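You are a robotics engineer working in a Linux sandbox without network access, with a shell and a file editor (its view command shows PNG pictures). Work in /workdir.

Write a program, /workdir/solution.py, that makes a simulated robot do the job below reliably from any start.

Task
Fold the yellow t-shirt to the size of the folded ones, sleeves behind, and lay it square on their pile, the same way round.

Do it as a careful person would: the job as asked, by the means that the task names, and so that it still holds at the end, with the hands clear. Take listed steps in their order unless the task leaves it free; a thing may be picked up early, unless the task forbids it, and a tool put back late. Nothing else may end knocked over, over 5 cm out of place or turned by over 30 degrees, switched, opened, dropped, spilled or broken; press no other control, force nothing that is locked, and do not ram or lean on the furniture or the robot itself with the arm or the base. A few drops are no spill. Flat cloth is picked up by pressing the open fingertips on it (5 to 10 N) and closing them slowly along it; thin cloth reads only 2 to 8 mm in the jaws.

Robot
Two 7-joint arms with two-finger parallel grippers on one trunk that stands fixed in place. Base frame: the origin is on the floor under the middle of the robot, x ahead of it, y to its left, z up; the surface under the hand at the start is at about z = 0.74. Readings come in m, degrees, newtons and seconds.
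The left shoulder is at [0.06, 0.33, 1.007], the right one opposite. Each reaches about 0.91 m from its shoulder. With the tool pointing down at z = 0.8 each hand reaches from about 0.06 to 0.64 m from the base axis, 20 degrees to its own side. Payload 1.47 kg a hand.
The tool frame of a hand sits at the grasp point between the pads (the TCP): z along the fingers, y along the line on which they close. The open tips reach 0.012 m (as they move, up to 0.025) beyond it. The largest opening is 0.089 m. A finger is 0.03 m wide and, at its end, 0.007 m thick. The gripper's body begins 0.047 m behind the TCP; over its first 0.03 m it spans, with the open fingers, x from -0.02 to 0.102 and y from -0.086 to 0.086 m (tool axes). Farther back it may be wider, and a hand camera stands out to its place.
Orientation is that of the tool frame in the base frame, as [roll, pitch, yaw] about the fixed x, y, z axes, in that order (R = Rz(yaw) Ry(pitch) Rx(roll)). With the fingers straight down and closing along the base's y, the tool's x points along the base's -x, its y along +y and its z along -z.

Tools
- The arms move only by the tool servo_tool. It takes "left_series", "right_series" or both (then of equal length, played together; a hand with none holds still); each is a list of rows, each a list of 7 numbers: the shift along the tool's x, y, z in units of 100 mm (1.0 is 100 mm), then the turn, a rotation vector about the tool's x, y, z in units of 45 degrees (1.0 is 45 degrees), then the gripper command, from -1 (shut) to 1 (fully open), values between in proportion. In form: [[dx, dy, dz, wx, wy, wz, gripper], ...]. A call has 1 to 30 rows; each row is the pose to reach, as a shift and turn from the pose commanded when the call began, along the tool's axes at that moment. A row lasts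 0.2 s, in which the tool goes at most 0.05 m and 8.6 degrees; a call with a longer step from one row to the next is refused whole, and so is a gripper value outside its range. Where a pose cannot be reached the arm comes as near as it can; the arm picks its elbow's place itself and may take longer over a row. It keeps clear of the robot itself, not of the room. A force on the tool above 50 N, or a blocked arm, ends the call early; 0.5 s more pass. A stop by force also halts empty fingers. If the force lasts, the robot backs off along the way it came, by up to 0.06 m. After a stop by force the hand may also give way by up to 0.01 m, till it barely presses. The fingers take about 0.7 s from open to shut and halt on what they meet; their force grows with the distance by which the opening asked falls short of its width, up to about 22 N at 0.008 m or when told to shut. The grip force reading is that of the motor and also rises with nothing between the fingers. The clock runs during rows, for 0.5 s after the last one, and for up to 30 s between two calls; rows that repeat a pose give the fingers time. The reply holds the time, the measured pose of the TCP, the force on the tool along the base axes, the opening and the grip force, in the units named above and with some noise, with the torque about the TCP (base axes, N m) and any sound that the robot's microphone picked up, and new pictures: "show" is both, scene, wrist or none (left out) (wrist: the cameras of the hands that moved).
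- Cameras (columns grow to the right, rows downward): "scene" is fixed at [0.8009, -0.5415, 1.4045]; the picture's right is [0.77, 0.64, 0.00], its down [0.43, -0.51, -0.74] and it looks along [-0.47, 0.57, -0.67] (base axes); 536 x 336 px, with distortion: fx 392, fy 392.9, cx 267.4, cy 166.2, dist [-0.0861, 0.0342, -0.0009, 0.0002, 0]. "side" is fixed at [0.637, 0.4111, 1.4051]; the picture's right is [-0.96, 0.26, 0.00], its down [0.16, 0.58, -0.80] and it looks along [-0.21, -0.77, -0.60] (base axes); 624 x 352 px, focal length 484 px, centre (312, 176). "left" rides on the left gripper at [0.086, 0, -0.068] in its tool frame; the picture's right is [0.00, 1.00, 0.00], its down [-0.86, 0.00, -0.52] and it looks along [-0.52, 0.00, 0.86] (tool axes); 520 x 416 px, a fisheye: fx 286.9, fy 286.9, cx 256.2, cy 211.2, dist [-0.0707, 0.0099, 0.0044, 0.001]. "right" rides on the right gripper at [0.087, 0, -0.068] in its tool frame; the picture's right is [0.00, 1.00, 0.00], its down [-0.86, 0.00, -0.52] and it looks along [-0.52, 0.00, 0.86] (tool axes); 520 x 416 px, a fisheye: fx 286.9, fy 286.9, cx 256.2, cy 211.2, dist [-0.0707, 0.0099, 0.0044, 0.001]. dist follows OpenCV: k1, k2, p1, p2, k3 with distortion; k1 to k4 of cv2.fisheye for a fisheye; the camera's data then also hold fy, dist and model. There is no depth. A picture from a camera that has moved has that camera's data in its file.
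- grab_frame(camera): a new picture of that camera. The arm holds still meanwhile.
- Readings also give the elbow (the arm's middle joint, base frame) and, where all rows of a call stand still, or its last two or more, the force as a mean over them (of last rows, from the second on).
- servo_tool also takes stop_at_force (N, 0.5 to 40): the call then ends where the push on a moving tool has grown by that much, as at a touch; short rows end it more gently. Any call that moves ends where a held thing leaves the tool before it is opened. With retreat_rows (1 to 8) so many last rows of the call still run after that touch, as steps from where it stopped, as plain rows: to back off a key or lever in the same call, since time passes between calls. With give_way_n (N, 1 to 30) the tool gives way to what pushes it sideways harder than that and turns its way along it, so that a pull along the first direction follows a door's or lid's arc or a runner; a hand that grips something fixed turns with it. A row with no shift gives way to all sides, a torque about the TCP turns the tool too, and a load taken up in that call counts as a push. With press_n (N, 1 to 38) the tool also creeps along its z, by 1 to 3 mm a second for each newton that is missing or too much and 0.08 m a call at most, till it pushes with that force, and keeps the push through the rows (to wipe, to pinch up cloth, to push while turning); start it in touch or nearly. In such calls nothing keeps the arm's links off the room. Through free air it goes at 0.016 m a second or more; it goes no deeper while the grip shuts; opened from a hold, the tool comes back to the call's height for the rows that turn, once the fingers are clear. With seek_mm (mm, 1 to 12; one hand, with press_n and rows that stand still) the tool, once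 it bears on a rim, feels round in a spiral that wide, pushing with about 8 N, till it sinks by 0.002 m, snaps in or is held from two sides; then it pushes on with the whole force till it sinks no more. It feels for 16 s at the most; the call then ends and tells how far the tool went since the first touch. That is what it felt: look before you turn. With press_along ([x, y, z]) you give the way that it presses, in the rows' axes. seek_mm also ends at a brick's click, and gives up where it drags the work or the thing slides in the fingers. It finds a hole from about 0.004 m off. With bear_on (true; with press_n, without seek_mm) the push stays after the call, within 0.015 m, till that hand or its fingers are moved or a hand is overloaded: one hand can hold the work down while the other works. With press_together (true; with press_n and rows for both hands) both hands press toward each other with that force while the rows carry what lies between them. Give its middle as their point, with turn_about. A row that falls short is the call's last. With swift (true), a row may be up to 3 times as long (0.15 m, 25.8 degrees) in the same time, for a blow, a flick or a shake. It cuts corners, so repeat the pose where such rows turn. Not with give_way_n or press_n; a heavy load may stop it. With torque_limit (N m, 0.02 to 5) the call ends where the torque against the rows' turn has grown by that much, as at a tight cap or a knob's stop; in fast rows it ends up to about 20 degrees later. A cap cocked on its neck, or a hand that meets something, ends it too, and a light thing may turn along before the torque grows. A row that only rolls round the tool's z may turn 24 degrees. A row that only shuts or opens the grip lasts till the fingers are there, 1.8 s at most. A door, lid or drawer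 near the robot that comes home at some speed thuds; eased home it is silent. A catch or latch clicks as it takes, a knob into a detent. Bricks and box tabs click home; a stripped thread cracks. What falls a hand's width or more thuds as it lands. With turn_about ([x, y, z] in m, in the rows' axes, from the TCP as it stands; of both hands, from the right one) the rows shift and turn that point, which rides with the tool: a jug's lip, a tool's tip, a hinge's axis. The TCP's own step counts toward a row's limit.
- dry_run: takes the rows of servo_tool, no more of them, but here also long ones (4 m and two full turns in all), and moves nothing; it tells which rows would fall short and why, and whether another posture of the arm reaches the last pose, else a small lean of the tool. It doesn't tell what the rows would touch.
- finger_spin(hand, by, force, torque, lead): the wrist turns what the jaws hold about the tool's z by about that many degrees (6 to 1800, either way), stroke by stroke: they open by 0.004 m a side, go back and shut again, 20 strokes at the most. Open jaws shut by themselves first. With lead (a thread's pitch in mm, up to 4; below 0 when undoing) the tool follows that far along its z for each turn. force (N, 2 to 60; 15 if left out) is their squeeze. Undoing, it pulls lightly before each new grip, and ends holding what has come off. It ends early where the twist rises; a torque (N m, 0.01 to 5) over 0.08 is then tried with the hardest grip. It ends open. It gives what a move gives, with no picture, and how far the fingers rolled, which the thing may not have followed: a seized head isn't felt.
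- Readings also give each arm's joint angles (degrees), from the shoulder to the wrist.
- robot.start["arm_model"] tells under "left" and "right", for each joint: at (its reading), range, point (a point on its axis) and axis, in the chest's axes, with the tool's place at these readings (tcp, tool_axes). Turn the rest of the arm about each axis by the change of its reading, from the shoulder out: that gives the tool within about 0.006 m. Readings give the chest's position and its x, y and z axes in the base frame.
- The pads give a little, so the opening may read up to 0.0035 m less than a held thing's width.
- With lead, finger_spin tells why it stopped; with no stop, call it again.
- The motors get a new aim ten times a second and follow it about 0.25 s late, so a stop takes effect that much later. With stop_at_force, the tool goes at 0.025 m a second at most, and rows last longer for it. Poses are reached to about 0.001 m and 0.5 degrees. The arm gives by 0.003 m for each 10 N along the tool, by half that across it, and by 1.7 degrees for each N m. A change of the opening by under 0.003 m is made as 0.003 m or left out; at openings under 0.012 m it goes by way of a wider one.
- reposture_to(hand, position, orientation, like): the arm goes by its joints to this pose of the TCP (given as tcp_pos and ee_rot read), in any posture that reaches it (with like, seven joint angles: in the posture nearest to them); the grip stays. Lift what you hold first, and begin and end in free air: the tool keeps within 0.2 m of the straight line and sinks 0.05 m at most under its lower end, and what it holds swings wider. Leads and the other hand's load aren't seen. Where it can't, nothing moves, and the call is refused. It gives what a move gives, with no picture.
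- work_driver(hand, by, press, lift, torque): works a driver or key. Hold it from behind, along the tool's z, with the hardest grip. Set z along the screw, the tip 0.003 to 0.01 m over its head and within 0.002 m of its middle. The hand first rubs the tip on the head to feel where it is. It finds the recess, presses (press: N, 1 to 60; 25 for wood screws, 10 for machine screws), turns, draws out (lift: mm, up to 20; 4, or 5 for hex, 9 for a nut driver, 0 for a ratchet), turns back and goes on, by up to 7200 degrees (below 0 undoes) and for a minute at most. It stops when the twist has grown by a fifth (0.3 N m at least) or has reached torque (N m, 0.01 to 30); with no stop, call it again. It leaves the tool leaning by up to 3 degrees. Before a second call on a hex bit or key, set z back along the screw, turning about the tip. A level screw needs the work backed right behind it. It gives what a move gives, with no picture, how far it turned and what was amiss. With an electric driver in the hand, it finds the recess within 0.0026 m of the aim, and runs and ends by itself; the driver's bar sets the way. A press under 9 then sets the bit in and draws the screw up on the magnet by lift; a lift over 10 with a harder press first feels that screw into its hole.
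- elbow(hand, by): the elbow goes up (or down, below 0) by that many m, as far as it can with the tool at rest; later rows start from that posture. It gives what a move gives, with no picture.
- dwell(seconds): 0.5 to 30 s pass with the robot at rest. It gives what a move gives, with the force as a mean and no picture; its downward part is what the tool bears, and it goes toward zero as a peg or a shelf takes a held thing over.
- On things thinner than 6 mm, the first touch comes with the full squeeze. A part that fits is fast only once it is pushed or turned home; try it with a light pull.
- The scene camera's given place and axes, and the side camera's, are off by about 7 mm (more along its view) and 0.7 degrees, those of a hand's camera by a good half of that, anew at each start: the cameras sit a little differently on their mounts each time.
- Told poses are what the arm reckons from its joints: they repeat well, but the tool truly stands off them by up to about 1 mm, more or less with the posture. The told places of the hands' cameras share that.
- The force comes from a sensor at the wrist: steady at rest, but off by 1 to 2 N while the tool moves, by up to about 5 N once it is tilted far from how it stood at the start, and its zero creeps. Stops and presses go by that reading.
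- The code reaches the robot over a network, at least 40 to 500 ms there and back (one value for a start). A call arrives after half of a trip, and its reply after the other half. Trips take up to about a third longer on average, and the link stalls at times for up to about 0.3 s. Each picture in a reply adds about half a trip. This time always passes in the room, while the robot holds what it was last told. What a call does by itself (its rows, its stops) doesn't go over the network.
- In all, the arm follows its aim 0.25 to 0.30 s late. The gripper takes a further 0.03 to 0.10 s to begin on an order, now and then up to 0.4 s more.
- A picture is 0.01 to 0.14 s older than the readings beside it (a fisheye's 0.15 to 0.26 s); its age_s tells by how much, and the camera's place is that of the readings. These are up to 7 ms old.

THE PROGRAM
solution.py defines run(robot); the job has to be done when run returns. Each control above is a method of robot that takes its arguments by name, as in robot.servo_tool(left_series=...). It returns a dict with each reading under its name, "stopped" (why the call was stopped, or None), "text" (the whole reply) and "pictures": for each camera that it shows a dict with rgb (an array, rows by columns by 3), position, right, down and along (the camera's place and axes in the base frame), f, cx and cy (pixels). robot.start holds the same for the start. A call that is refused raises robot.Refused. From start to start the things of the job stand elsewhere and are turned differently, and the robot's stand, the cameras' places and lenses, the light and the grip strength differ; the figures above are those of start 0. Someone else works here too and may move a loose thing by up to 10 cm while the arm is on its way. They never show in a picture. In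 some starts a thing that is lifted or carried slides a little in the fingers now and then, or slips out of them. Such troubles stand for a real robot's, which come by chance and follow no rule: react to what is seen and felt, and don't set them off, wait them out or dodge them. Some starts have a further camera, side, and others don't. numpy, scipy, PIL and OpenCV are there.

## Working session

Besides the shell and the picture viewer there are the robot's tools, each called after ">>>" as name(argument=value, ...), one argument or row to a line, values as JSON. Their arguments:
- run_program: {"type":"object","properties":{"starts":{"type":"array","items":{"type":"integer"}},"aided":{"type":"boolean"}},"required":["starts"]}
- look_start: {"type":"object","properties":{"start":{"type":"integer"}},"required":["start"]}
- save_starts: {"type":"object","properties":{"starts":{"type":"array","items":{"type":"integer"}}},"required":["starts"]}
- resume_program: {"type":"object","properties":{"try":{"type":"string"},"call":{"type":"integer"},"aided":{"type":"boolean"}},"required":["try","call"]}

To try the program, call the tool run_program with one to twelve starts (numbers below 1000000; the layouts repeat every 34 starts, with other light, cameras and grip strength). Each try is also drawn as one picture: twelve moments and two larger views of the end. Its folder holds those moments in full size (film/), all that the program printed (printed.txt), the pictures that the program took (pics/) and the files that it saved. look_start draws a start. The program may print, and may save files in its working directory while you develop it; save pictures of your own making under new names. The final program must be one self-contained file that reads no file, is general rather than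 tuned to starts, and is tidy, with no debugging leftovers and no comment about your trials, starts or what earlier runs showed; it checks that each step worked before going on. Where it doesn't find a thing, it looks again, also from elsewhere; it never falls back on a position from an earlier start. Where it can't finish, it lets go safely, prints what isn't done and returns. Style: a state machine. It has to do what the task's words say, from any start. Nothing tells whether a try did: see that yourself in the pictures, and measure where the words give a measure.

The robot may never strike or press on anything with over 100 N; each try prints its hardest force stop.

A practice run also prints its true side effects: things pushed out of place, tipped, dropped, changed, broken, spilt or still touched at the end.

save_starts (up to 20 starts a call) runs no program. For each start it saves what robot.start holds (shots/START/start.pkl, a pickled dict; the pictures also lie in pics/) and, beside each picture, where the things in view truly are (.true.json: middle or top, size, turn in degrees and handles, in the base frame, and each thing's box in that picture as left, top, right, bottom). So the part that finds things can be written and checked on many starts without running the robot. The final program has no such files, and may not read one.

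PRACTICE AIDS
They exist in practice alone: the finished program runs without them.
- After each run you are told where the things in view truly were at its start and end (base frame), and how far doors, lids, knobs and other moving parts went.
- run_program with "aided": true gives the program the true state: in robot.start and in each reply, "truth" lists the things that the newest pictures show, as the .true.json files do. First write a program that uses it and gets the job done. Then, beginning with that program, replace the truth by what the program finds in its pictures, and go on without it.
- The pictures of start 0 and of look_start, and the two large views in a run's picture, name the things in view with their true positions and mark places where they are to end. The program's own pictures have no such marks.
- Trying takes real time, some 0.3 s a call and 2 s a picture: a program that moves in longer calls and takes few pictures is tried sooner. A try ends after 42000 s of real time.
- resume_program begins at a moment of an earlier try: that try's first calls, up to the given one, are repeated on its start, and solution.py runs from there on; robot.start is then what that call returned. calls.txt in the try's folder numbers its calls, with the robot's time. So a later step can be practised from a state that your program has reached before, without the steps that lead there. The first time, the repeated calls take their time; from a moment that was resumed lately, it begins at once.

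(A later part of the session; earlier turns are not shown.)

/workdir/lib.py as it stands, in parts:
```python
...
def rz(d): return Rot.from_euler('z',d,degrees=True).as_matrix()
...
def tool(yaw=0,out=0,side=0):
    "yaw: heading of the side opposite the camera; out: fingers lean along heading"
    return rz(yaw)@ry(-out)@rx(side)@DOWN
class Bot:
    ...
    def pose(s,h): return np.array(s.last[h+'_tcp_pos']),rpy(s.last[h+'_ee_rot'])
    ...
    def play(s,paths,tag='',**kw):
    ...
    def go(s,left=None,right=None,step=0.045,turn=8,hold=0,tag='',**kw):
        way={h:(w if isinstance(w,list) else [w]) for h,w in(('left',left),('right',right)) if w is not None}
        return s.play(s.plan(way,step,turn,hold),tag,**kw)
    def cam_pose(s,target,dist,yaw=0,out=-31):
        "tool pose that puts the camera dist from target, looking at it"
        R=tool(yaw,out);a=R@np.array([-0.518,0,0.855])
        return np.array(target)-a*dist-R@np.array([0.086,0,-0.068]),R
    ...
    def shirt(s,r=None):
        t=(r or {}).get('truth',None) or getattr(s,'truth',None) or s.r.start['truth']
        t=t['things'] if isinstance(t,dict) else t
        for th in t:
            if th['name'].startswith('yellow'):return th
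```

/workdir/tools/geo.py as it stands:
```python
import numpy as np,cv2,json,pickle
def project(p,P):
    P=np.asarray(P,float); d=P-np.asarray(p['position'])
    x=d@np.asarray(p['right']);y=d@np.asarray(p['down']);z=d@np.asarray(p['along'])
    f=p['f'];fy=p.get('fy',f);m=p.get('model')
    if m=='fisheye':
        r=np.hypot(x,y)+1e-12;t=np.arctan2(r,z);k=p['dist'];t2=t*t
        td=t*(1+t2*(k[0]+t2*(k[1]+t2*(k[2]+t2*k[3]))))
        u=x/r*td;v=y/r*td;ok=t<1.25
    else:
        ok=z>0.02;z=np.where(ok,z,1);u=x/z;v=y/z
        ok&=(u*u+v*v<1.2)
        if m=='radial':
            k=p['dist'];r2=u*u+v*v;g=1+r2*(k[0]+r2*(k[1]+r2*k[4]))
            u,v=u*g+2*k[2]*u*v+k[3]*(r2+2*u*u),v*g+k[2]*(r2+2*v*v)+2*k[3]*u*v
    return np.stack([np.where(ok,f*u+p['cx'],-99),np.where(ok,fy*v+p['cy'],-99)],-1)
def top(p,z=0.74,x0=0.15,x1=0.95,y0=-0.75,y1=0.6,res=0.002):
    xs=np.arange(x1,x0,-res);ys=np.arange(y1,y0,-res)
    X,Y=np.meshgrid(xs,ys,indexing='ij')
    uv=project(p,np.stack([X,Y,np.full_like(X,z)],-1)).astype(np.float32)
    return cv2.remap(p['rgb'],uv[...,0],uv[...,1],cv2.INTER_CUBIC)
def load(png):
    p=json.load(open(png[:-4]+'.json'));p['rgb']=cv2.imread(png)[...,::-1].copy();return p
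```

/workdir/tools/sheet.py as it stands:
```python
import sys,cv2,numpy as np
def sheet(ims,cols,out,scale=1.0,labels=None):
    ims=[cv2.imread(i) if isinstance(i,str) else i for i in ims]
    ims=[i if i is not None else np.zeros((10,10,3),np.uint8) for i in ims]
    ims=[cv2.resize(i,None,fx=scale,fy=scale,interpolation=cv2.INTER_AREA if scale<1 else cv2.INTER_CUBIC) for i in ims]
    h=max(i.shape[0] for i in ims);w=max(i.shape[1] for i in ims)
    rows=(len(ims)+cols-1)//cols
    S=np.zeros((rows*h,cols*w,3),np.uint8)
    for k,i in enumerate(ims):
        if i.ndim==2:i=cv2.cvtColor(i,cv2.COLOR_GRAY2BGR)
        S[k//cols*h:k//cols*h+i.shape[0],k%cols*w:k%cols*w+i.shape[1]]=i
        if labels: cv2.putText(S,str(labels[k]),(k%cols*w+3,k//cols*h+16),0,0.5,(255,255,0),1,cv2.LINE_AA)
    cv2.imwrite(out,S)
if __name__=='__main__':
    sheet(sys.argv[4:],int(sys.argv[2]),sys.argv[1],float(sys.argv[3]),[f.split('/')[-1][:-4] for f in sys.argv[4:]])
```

View /workdir/v/a.png

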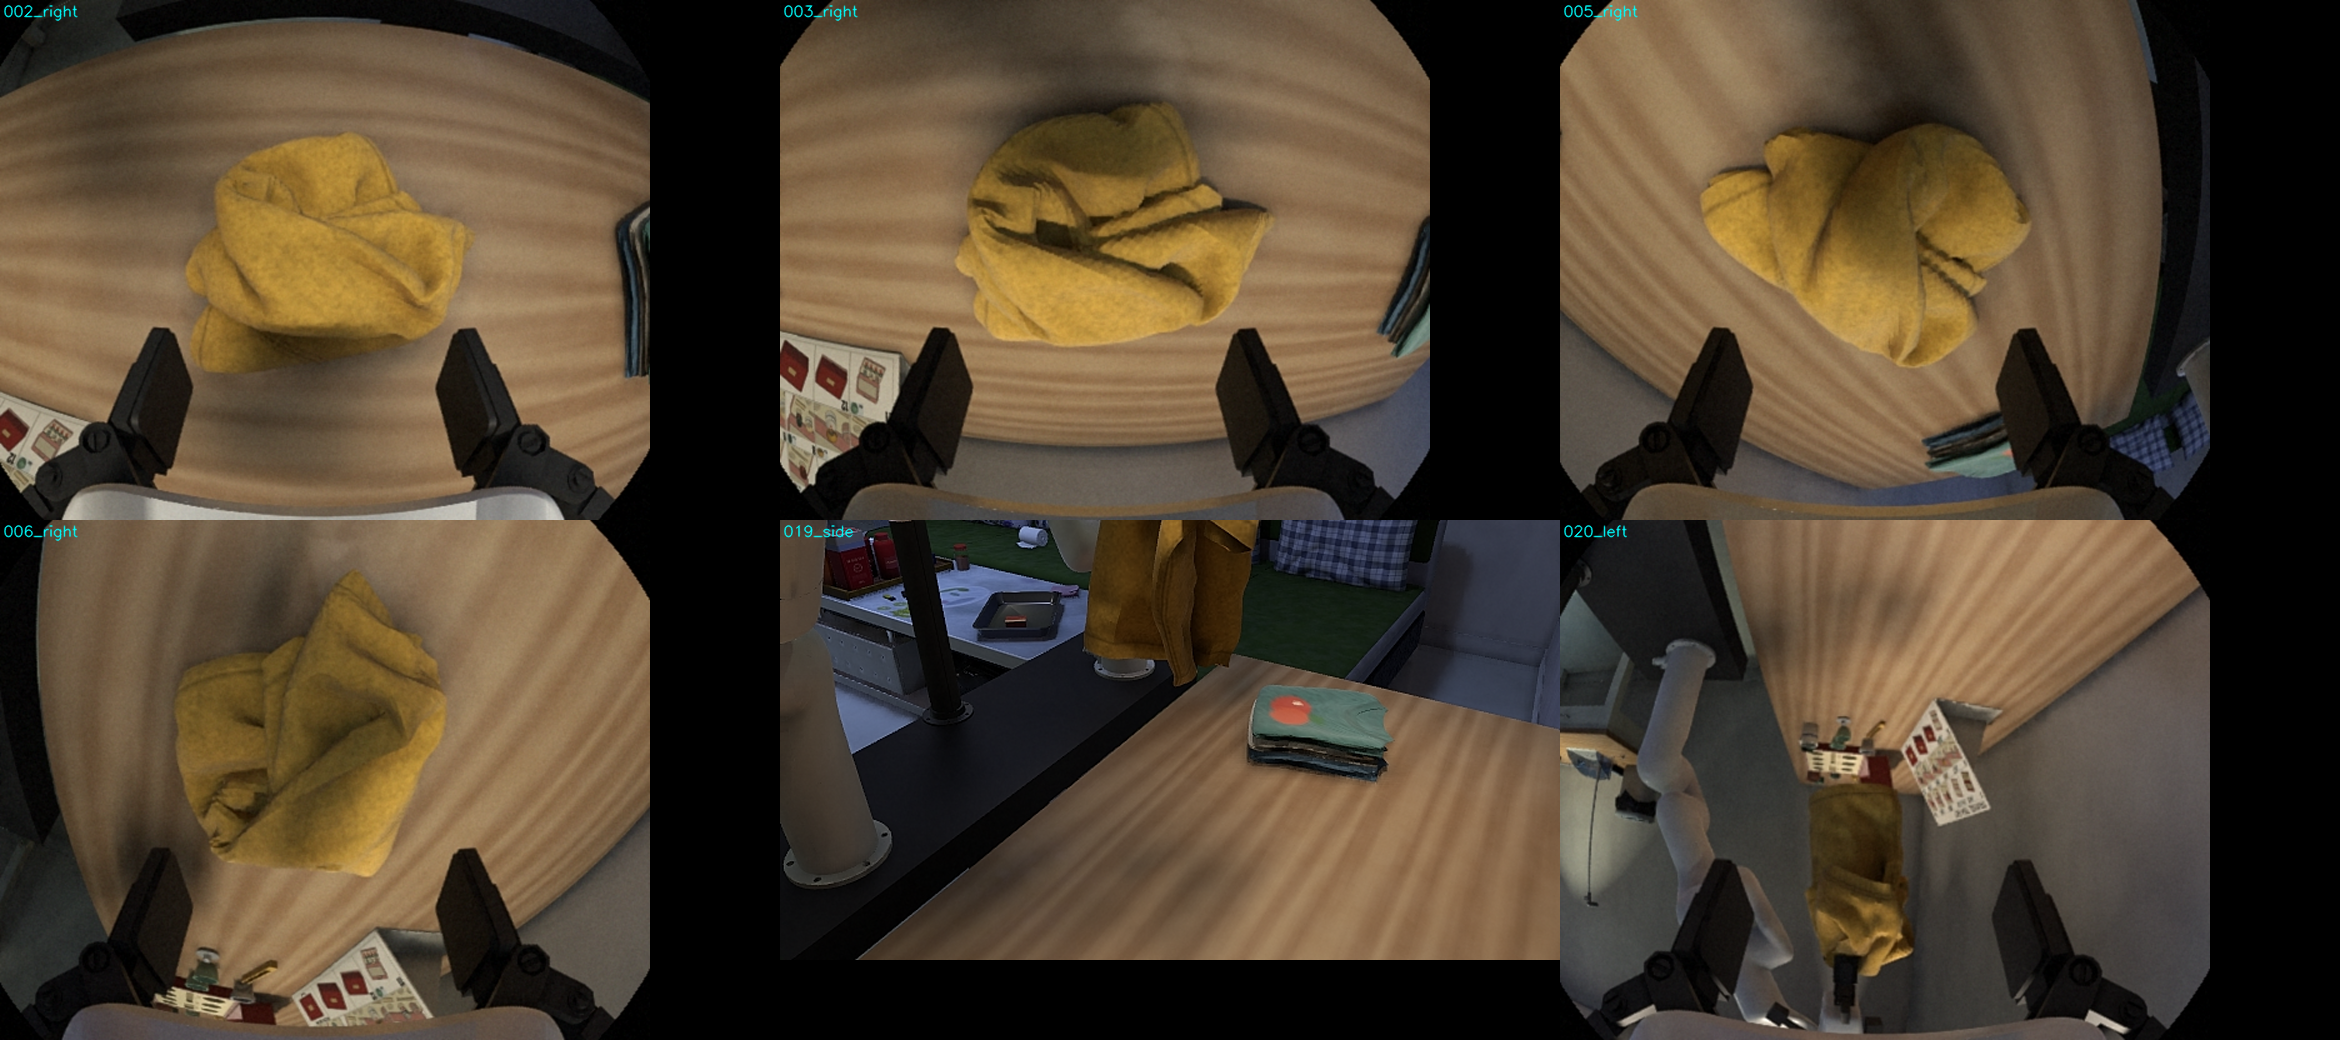

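```bash
cd /workdir
python3 - <<'E'
import sys;sys.path.insert(0,'tools')
from sheet import sheet
from geo import *
ims=[]
for n in ('002','003','006'):
    p=load(f'runs/003_start1/pics/{n}_right.png')
    x1,y1,res=0.61,-0.06,0.0005
    a=top(p,0.75,0.32,x1,-0.36,y1,res)[...,::-1].copy()
    g=cv2.cvtColor(a,cv2.COLOR_BGR2LAB);g[...,0]=cv2.createCLAHE(3,(4,4)).apply(g[...,0]);a=cv2.cvtColor(g,cv2.COLOR_LAB2BGR)
    for k,q in zip(('h1','h2','sB','sA','n'),[[0.488, -0.219], [0.459, -0.159], [0.441, -0.121], [0.53, -0.29],[0.481, -0.096]]):
        c=(int((y1-q[1])/res),int((x1-q[0])/res));cv2.circle(a,c,4,(0,0,255),-1);cv2.putText(a,k,c,0,0.6,(255,0,0),2)
    ims.append(a)
sheet(ims,3,'v/a.png',1)
E
```

```text
(no output)
```

View /workdir/v/a.png

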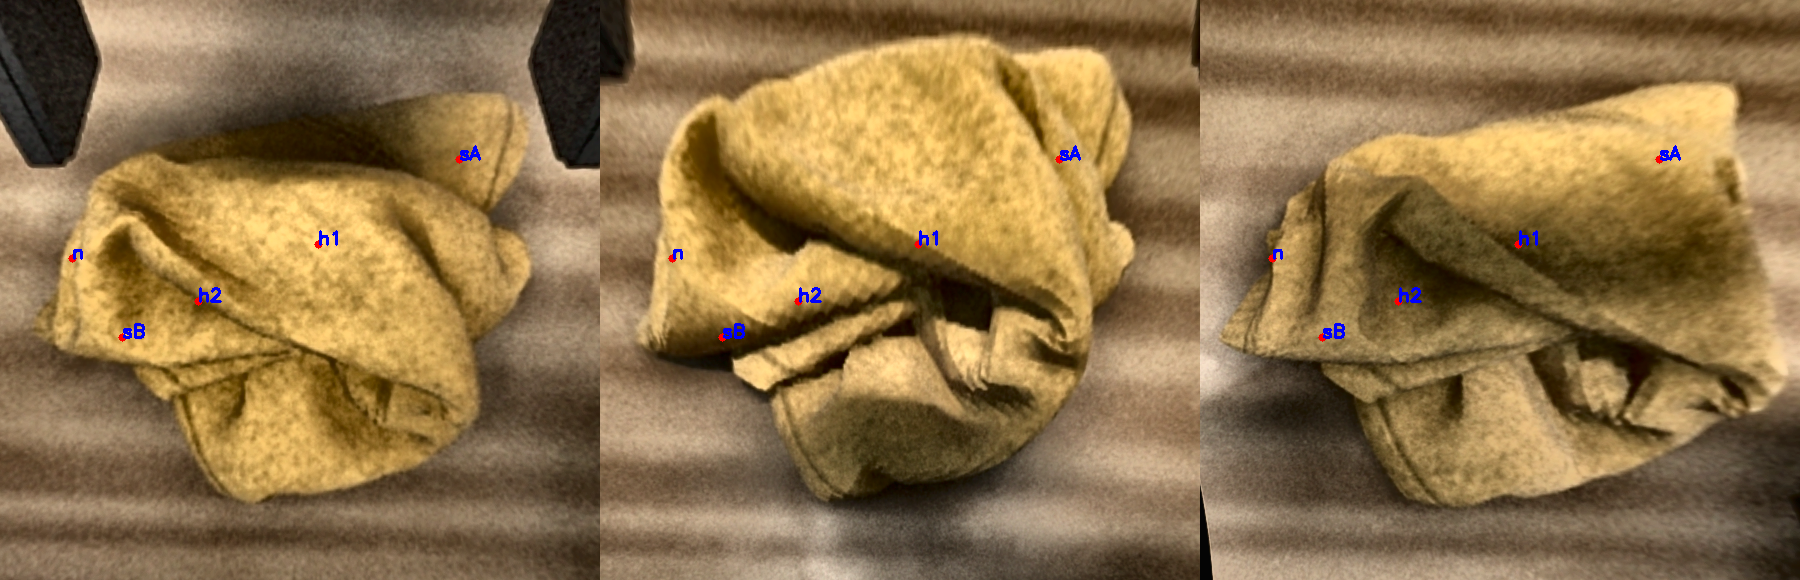

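```bash
cd /workdir; cat >> lib.py <<'E'
TABLE=0.74
def ext(w): return 0.012+np.sqrt(0.055**2-(w/2-0.009)**2)-0.042
def gcmd(w): return w/0.0445-1
SH={'left':np.array([0.06,0.33]),'right':np.array([0.06,-0.33])}
def fit_yaw(h,p,yaw):
    az=np.degrees(np.arctan2(*(np.array(p[:2])-SH[h])[::-1]))
    if h=='left': return az+(yaw-az+10)%180-10
    return az-((az-yaw+10)%180-10)
def P(xy,z): return np.array([xy[0],xy[1],z])
def pinch(b,spots,w=0.05,z=TABLE,depth=0.0005,show=None):
    "spots: {hand:(xy,yaw)}"
    kw={'show':show} if show else {}
    b.go(**{h:[(P(xy,z+0.12),tool(yaw),gcmd(w)),(P(xy,z+ext(w)+0.012),),(P(xy,z+ext(w)-depth),None,None,0.007)] for h,(xy,yaw) in spots.items()},tag='down',**kw)
    b.play({h:[(P(xy,z+ext(v)-depth),tool(yaw),gcmd(v)) for v in (w*.75,w*.5,w*.3,0,0)] for h,(xy,yaw) in spots.items()},tag='shut')
E
cat > solution.py <<'E'
import sys,os,time;sys.path.insert(0,'/workdir')
from lib import *
def run(robot):
    n=int(os.getcwd().split('start')[-1]);print(time.strftime('%X'))
    b=Bot(robot)
    sh=b.shirt();c=np.array(sh['centre']);d=np.array(sh['neck'])-c;a=np.degrees(np.arctan2(d[1],d[0]))-85
    def T(q): return (c+rz(a)@(P(q,0)-[0.471,-0.211,0]))[:2]
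    def tr(r): 
        s=b.shirt(r);print('   ',s['own_corners'],s['neck'],s['lies_open'])
    A=T([0.548,-0.298]);B=T([0.378,-0.168]);N=T([0.448,-0.1])
    if n==1:
        pinch(b,{'right':(A,fit_yaw('right',A,-45+a))},show='wrist')
        r=b.go(right=[(P(A,1.0),),([0.40,-0.3,1.32],)],left=b.cam_pose([0.4,-0.3,1.0],0.45,-90,45),hold=2,show='both');tr(r)
        r=b.go(right=[([0.45,-0.1,1.25],),([0.45,-0.5,0.82],)],left=([0.4,0.2,1.15],tool()),hold=0,show='both');tr(r)
        r=b.go(left=b.cam_pose([0.45,-0.15,0.74],0.5,0,-15),show='wrist');tr(r)
        return
    Q=B if n==8 else N
    pinch(b,{'right':(A,fit_yaw('right',A,-45+a))})
    b.go(right=(P(A+[0.02,-0.05],0.8),))
    pinch(b,{'left':(Q,fit_yaw('left',Q,(180 if n==8 else 100)+a))},show='both')
    y=c[1]
    r=b.go(left=[(P(Q,0.85),),([0.45,y+0.11,1.2],)],right=[(P(A+[0.02,-0.05],0.85),),([0.45,y-0.11,1.2],)],show='both');tr(r)
    r=b.go(left=([0.45,y+0.28,1.2],),right=([0.45,y-0.28,1.2],),step=0.01,stop_at_force=3,show='both');tr(r)
    l,q=b.pose('left')[0][1],b.pose('right')[0][1]
    r=b.go(left=[([0.6,l,1.1],),([0.28,l,0.8],)],right=[([0.6,q,1.1],),([0.28,q,0.8],)],show='both');tr(r)
    b.go(left=(None,None,0),right=(None,None,0))
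    p,R=b.cam_pose([0.5,y,0.74],0.5,0,-15)
    r=b.go(left=[([0.28,l,0.95],),([0.35,0.3,1.1],)],right=[([0.28,q,0.95],),(p,R,1)],show='both');tr(r)
    print(time.strftime('%X'))
E
```

```text
(no output)
```

>>> run_program(
  starts=[1,8,10],
  aided=true,
)

```text
start 1: the program ran to its end; ended at 20 s after 5 calls; force stops 0; side effects: wash tee is still touched; picture: runs/004_start1/film.png
truly, at the start (base frame, m): yellow t-shirt middle [0.471, -0.211, 0.766], its own corners (two of the hem, then the upper outer ends) [[0.488, -0.219, 0.741], [0.459, -0.159, 0.741], [0.441, -0.121, 0.745], [0.53, -0.29, 0.741]], the middle of its top edge [0.481, -0.096, 0.741], 24% lying open; folded teal t-shirt middle [0.505, 0.253, 0.792], turned -72.0 degrees; folded cream t-shirt middle [0.504, 0.252, 0.771], turned -71.0 degrees; folded blue t-shirt middle [0.512, 0.251, 0.75], turned -73.0 degrees; caddy stopper middle [0.43, -0.66, 0.75], turned -90.0 degrees
truly, at the end (base frame, m): yellow t-shirt middle [0.432, -0.075, 1.023], its own corners (two of the hem, then the upper outer ends) [[0.478, -0.126, 0.968], [0.358, -0.096, 0.811], [0.467, -0.037, 0.815], [0.435, -0.085, 1.227]], the middle of its top edge [0.477, -0.132, 1.041], 12% lying open; folded teal t-shirt middle [0.505, 0.253, 0.792], turned -72.0 degrees
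08:21:17
[2.7|29s] down l:[0.4626, 0.0194, 1.0816] w0.0888 F[0.0, 0.0, 0.2] r:[0.549, -0.2977, 0.7655] w0.0504 F[-1.0, -0.2, 6.7] 
[9.9|271s] shut l:[0.4624, 0.0194, 1.0816] w0.0888 F[0.0, 0.0, 0.2] r:[0.5491, -0.2993, 0.7673] w0.0067 F[-3.1, -2.5, 14.4] 
[14.1|406s]  l:[0.3979, 0.0274, 1.1204] w0.0888 F[1.8, 1.2, 0.9] r:[0.5455, -0.2971, 0.9931] w0.0061 F[-0.1, -0.1, -0.3] 
    [[0.51, -0.245, 0.742], [0.468, -0.174, 0.741], [0.45, -0.139, 0.748], [0.531, -0.281, 0.97]] [0.551, -0.208, 0.788] 0.18
[17.6|509s]  l:[0.4003, 0.2002, 1.1503] w0.0888 F[0.2, 0.1, 0.0] r:[0.4499, -0.1002, 1.2503] w0.0061 F[0.0, -0.4, -0.5] 
    [[0.483, -0.115, 0.968], [0.354, -0.087, 0.813], [0.461, -0.019, 0.817], [0.435, -0.085, 1.227]] [0.484, -0.118, 1.038] 0.13
[19.8|550s]  l:[0.3859, 0.0124, 1.1407] w0.0888 F[0.5, 0.2, 0.4] r:[0.4495, -0.1002, 1.2501] w0.0061 F[-0.1, -0.1, -0.7] 
    [[0.479, -0.123, 0.968], [0.355, -0.098, 0.812], [0.463, -0.034, 0.815], [0.435, -0.085, 1.227]] [0.477, -0.129, 1.04] 0.12

start 8: the program crashed; ended at 14 s after 5 calls; force stops 0; side effects: wash tee is still touched; picture: runs/004_start8/film.png
truly, at the start (base frame, m): yellow t-shirt middle [0.475, -0.199, 0.766], its own corners (two of the hem, then the upper outer ends) [[0.494, -0.204, 0.741], [0.453, -0.151, 0.741], [0.427, -0.117, 0.745], [0.55, -0.264, 0.741]], the middle of its top edge [0.461, -0.085, 0.741], 24% lying open; folded teal t-shirt middle [0.485, 0.18, 0.792], turned -106.0 degrees; caddy stopper middle [0.43, -0.71, 0.75], turned -90.0 degrees; folded cream t-shirt middle [0.483, 0.176, 0.771], turned -105.0 degrees; folded blue t-shirt middle [0.487, 0.171, 0.75], turned -108.0 degrees; bamboo tongs middle [0.53, -0.76, 0.748], turned -102.0 degrees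; small tea cup middle [0.435, -0.79, 0.758], turned -90.0 degrees; porcelain jug middle [0.326, -0.787, 0.774], turned -130.0 degrees; leaflet middle [0.739, -0.715, 0.873], turned -90.0 degrees
truly, at the end (base frame, m): yellow t-shirt middle [0.486, -0.215, 0.768], its own corners (two of the hem, then the upper outer ends) [[0.494, -0.204, 0.741], [0.454, -0.152, 0.741], [0.431, -0.118, 0.747], [0.571, -0.304, 0.769]], the middle of its top edge [0.508, -0.123, 0.743], 26% lying open; folded teal t-shirt middle [0.485, 0.18, 0.792], turned -106.0 degrees; folded cream t-shirt middle [0.483, 0.176, 0.771], turned -105.0 degrees; folded blue t-shirt middle [0.487, 0.171, 0.75], turned -108.0 degrees; leaflet middle [0.739, -0.715, 0.873], turned -90.0 degrees; caddy stopper middle [0.43, -0.71, 0.75], turned -90.0 degrees; bamboo tongs middle [0.53, -0.76, 0.748], turned -102.0 degrees
08:21:18
[3.0|32s] down l:[0.4625, 0.0027, 1.0788] w0.0888 F[0.0, 0.1, -0.2] r:[0.5692, -0.2687, 0.7651] w0.0504 F[-1.2, -0.2, 6.1] 
[10.3|270s] shut l:[0.4624, 0.0028, 1.0788] w0.0888 F[0.1, 0.2, -0.1] r:[0.5689, -0.2694, 0.7674] w0.006 F[-1.7, -1.7, 10.9] 
[12.0|315s]  l:[0.4627, 0.0025, 1.0787] w0.0888 F[-0.1, 0.1, -0.2] r:[0.5879, -0.3161, 0.7936] w0.0044 F[0.2, 0.0, -0.3] 
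[13.4|361s] down l:[0.4469, -0.0287, 1.0406] w0.05 F[-0.1, -0.2, -0.2] r:[0.588, -0.3163, 0.7932] w0.0044 F[0.4, -0.1, -0.3] 
Traceback (most recent call last):
  File "solution.py", line 20, in run
    pinch(b,{'left':(Q,fit_yaw('left',Q,(180 if n==8 else 100)+a))},show='both')
    ~~~~~^^^^^^^^^^^^^^^^^^^^^^^^^^^^^^^^^^^^^^^^^^^^^^^^^^^^^^^^^^^^^^^^^^^^^^^
  File "/workdir/lib.py", line 82, in pinch
    b.play({h:[(P(xy,z+ext(v)-depth),tool(yaw),gcmd(v)) for v in (w*.75,w*.5,w*.3,0,0)] for h,(xy,yaw) in spots.items()},tag='shut')
    ~~~~~~^^^^^^^^^^^^^^^^^^^^^^^^^^^^^^^^^^^^^^^^^^^^^^^^^^^^^^^^^^^^^^^^^^^^^^^^^^^^^^^^^^^^^^^^^^^^^^^^^^^^^^^^^^^^^^^^^^^^^^^^^^
  File "/workdir/lib.py", line 30, in play
    r=s.r.servo_tool(**args,**k)
Refused: row 1 steps farther than a row can; nothing moved

start 10: the program ran to its end; ended at 36 s after 10 calls; force stops 0; side effects: none; picture: runs/004_start10/film.png
truly, at the start (base frame, m): yellow t-shirt middle [0.513, -0.234, 0.766], its own corners (two of the hem, then the upper outer ends) [[0.53, -0.242, 0.741], [0.498, -0.183, 0.741], [0.478, -0.146, 0.745], [0.576, -0.31, 0.741]], the middle of its top edge [0.517, -0.119, 0.741], 24% lying open; folded teal t-shirt middle [0.502, 0.267, 0.792], turned -59.0 degrees; folded cream t-shirt middle [0.5, 0.262, 0.771], turned -58.0 degrees; folded blue t-shirt middle [0.509, 0.26, 0.75], turned -61.0 degrees
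truly, at the end (base frame, m): yellow t-shirt middle [0.549, -0.275, 0.76], its own corners (two of the hem, then the upper outer ends) [[0.506, -0.42, 0.746], [0.505, -0.233, 0.745], [0.52, -0.043, 0.756], [0.608, -0.465, 0.758]], the middle of its top edge [0.591, -0.22, 0.757], 30% lying open; folded teal t-shirt middle [0.502, 0.267, 0.792], turned -59.0 degrees; folded cream t-shirt middle [0.5, 0.262, 0.771], turned -58.0 degrees; folded blue t-shirt middle [0.509, 0.26, 0.75], turned -61.0 degrees
08:21:16
[3.0|38s] down l:[0.3901, 0.037, 1.0699] w0.0888 F[-0.2, 0.2, 0.3] r:[0.5953, -0.3172, 0.7652] w0.0504 F[-1.5, -0.2, 6.5] 
[10.4|274s] shut l:[0.39, 0.0371, 1.0699] w0.0888 F[0.1, -0.1, 0.2] r:[0.5957, -0.3189, 0.7677] w0.0069 F[-2.7, -1.7, 13.2] 
[11.7|308s]  l:[0.3902, 0.037, 1.0698] w0.0888 F[0.0, 0.0, -0.1] r:[0.613, -0.3639, 0.7928] w0.006 F[-0.2, 0.0, 0.1] 
[16.0|465s] down l:[0.4858, -0.125, 0.7646] w0.0504 F[0.0, 0.0, 4.2] r:[0.6125, -0.3645, 0.793] w0.006 F[-0.2, 0.2, 0.4] 
[18.8|543s] shut l:[0.4854, -0.1245, 0.7666] w0.0015 F[1.4, 0.6, 7.4] r:[0.6125, -0.3644, 0.793] w0.006 F[-0.2, 0.4, 0.3] 
[21.9|627s]  l:[0.4548, -0.1257, 1.1373] w0.0015 F[-0.6, 0.0, -0.4] r:[0.4682, -0.3473, 1.161] w0.006 F[-0.6, 0.0, -0.2] 
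    [[0.419, -0.359, 0.878], [0.416, -0.248, 0.742], [0.456, -0.129, 0.947], [0.453, -0.332, 1.136]] [0.473, -0.176, 1.055] 0.17
[26.6|758s]  l:[0.4529, -0.0573, 1.1629] w0.0015 F[-0.5, -2.4, 0.4] r:[0.4608, -0.4137, 1.1763] w0.006 F[-0.2, 2.5, -0.2] stopped in row 9 (right hand): the force on the tool changed by as much as was asked; the commanded pose now lies on the row's line, as far along as the tool got
    [[0.395, -0.402, 0.881], [0.418, -0.228, 0.774], [0.464, -0.084, 0.974], [0.447, -0.4, 1.148]] [0.463, -0.145, 1.12] 0.14
[28.8|793s]  l:[0.5318, -0.0563, 1.1275] w0.0015 F[0.1, -2.4, 0.2] r:[0.5656, -0.4131, 1.119] w0.006 F[0.1, 2.5, -0.2] 
    [[0.526, -0.378, 0.82], [0.508, -0.227, 0.745], [0.535, -0.077, 0.937], [0.552, -0.399, 1.091]] [0.548, -0.142, 1.079] 0.14
[30.7|820s]  l:[0.5315, -0.0557, 1.1278] w0.0447 F[0.2, -0.5, 0.1] r:[0.5653, -0.4135, 1.1193] w0.0441 F[-0.1, 0.1, 0.4] 
[35.6|837s]  l:[0.3495, 0.3006, 1.1009] w0.0447 F[-0.1, -0.3, -0.1] r:[0.427, -0.2342, 1.1326] w0.0888 F[-0.1, -0.1, -0.4] 
    [[0.506, -0.42, 0.746], [0.505, -0.233, 0.745], [0.52, -0.043, 0.756], [0.608, -0.465, 0.758]] [0.591, -0.22, 0.757] 0.3
08:35:13
```

```bash
cd /workdir; ls runs
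```

```text
003_start1
004_start1
004_start10
004_start8
```

```bash
cd /workdir
ls runs/004_start1/pics runs/004_start10/pics | grep png | tr '\n' ' '; A=runs/004_start1/pics; B=runs/004_start10/pics; python3 tools/sheet.py v/a.png 4 0.9 $(ls $A/*.png | tail -n +5) $(ls $B/*.png | tail -n 8)
```

```text
000_left.png 000_right.png 000_scene.png 000_side.png 001_right.png 004_left.png 004_right.png 004_scene.png 005_left.png 005_right.png 005_scene.png 006_left.png 000_left.png 000_right.png 000_scene.png 000_side.png 005_left.png 005_scene.png 007_left.png 007_right.png 007_scene.png 008_left.png 008_right.png 008_scene.png 009_left.png 009_right.png 009_scene.png 011_left.png 011_right.png 011_scene.png 
```

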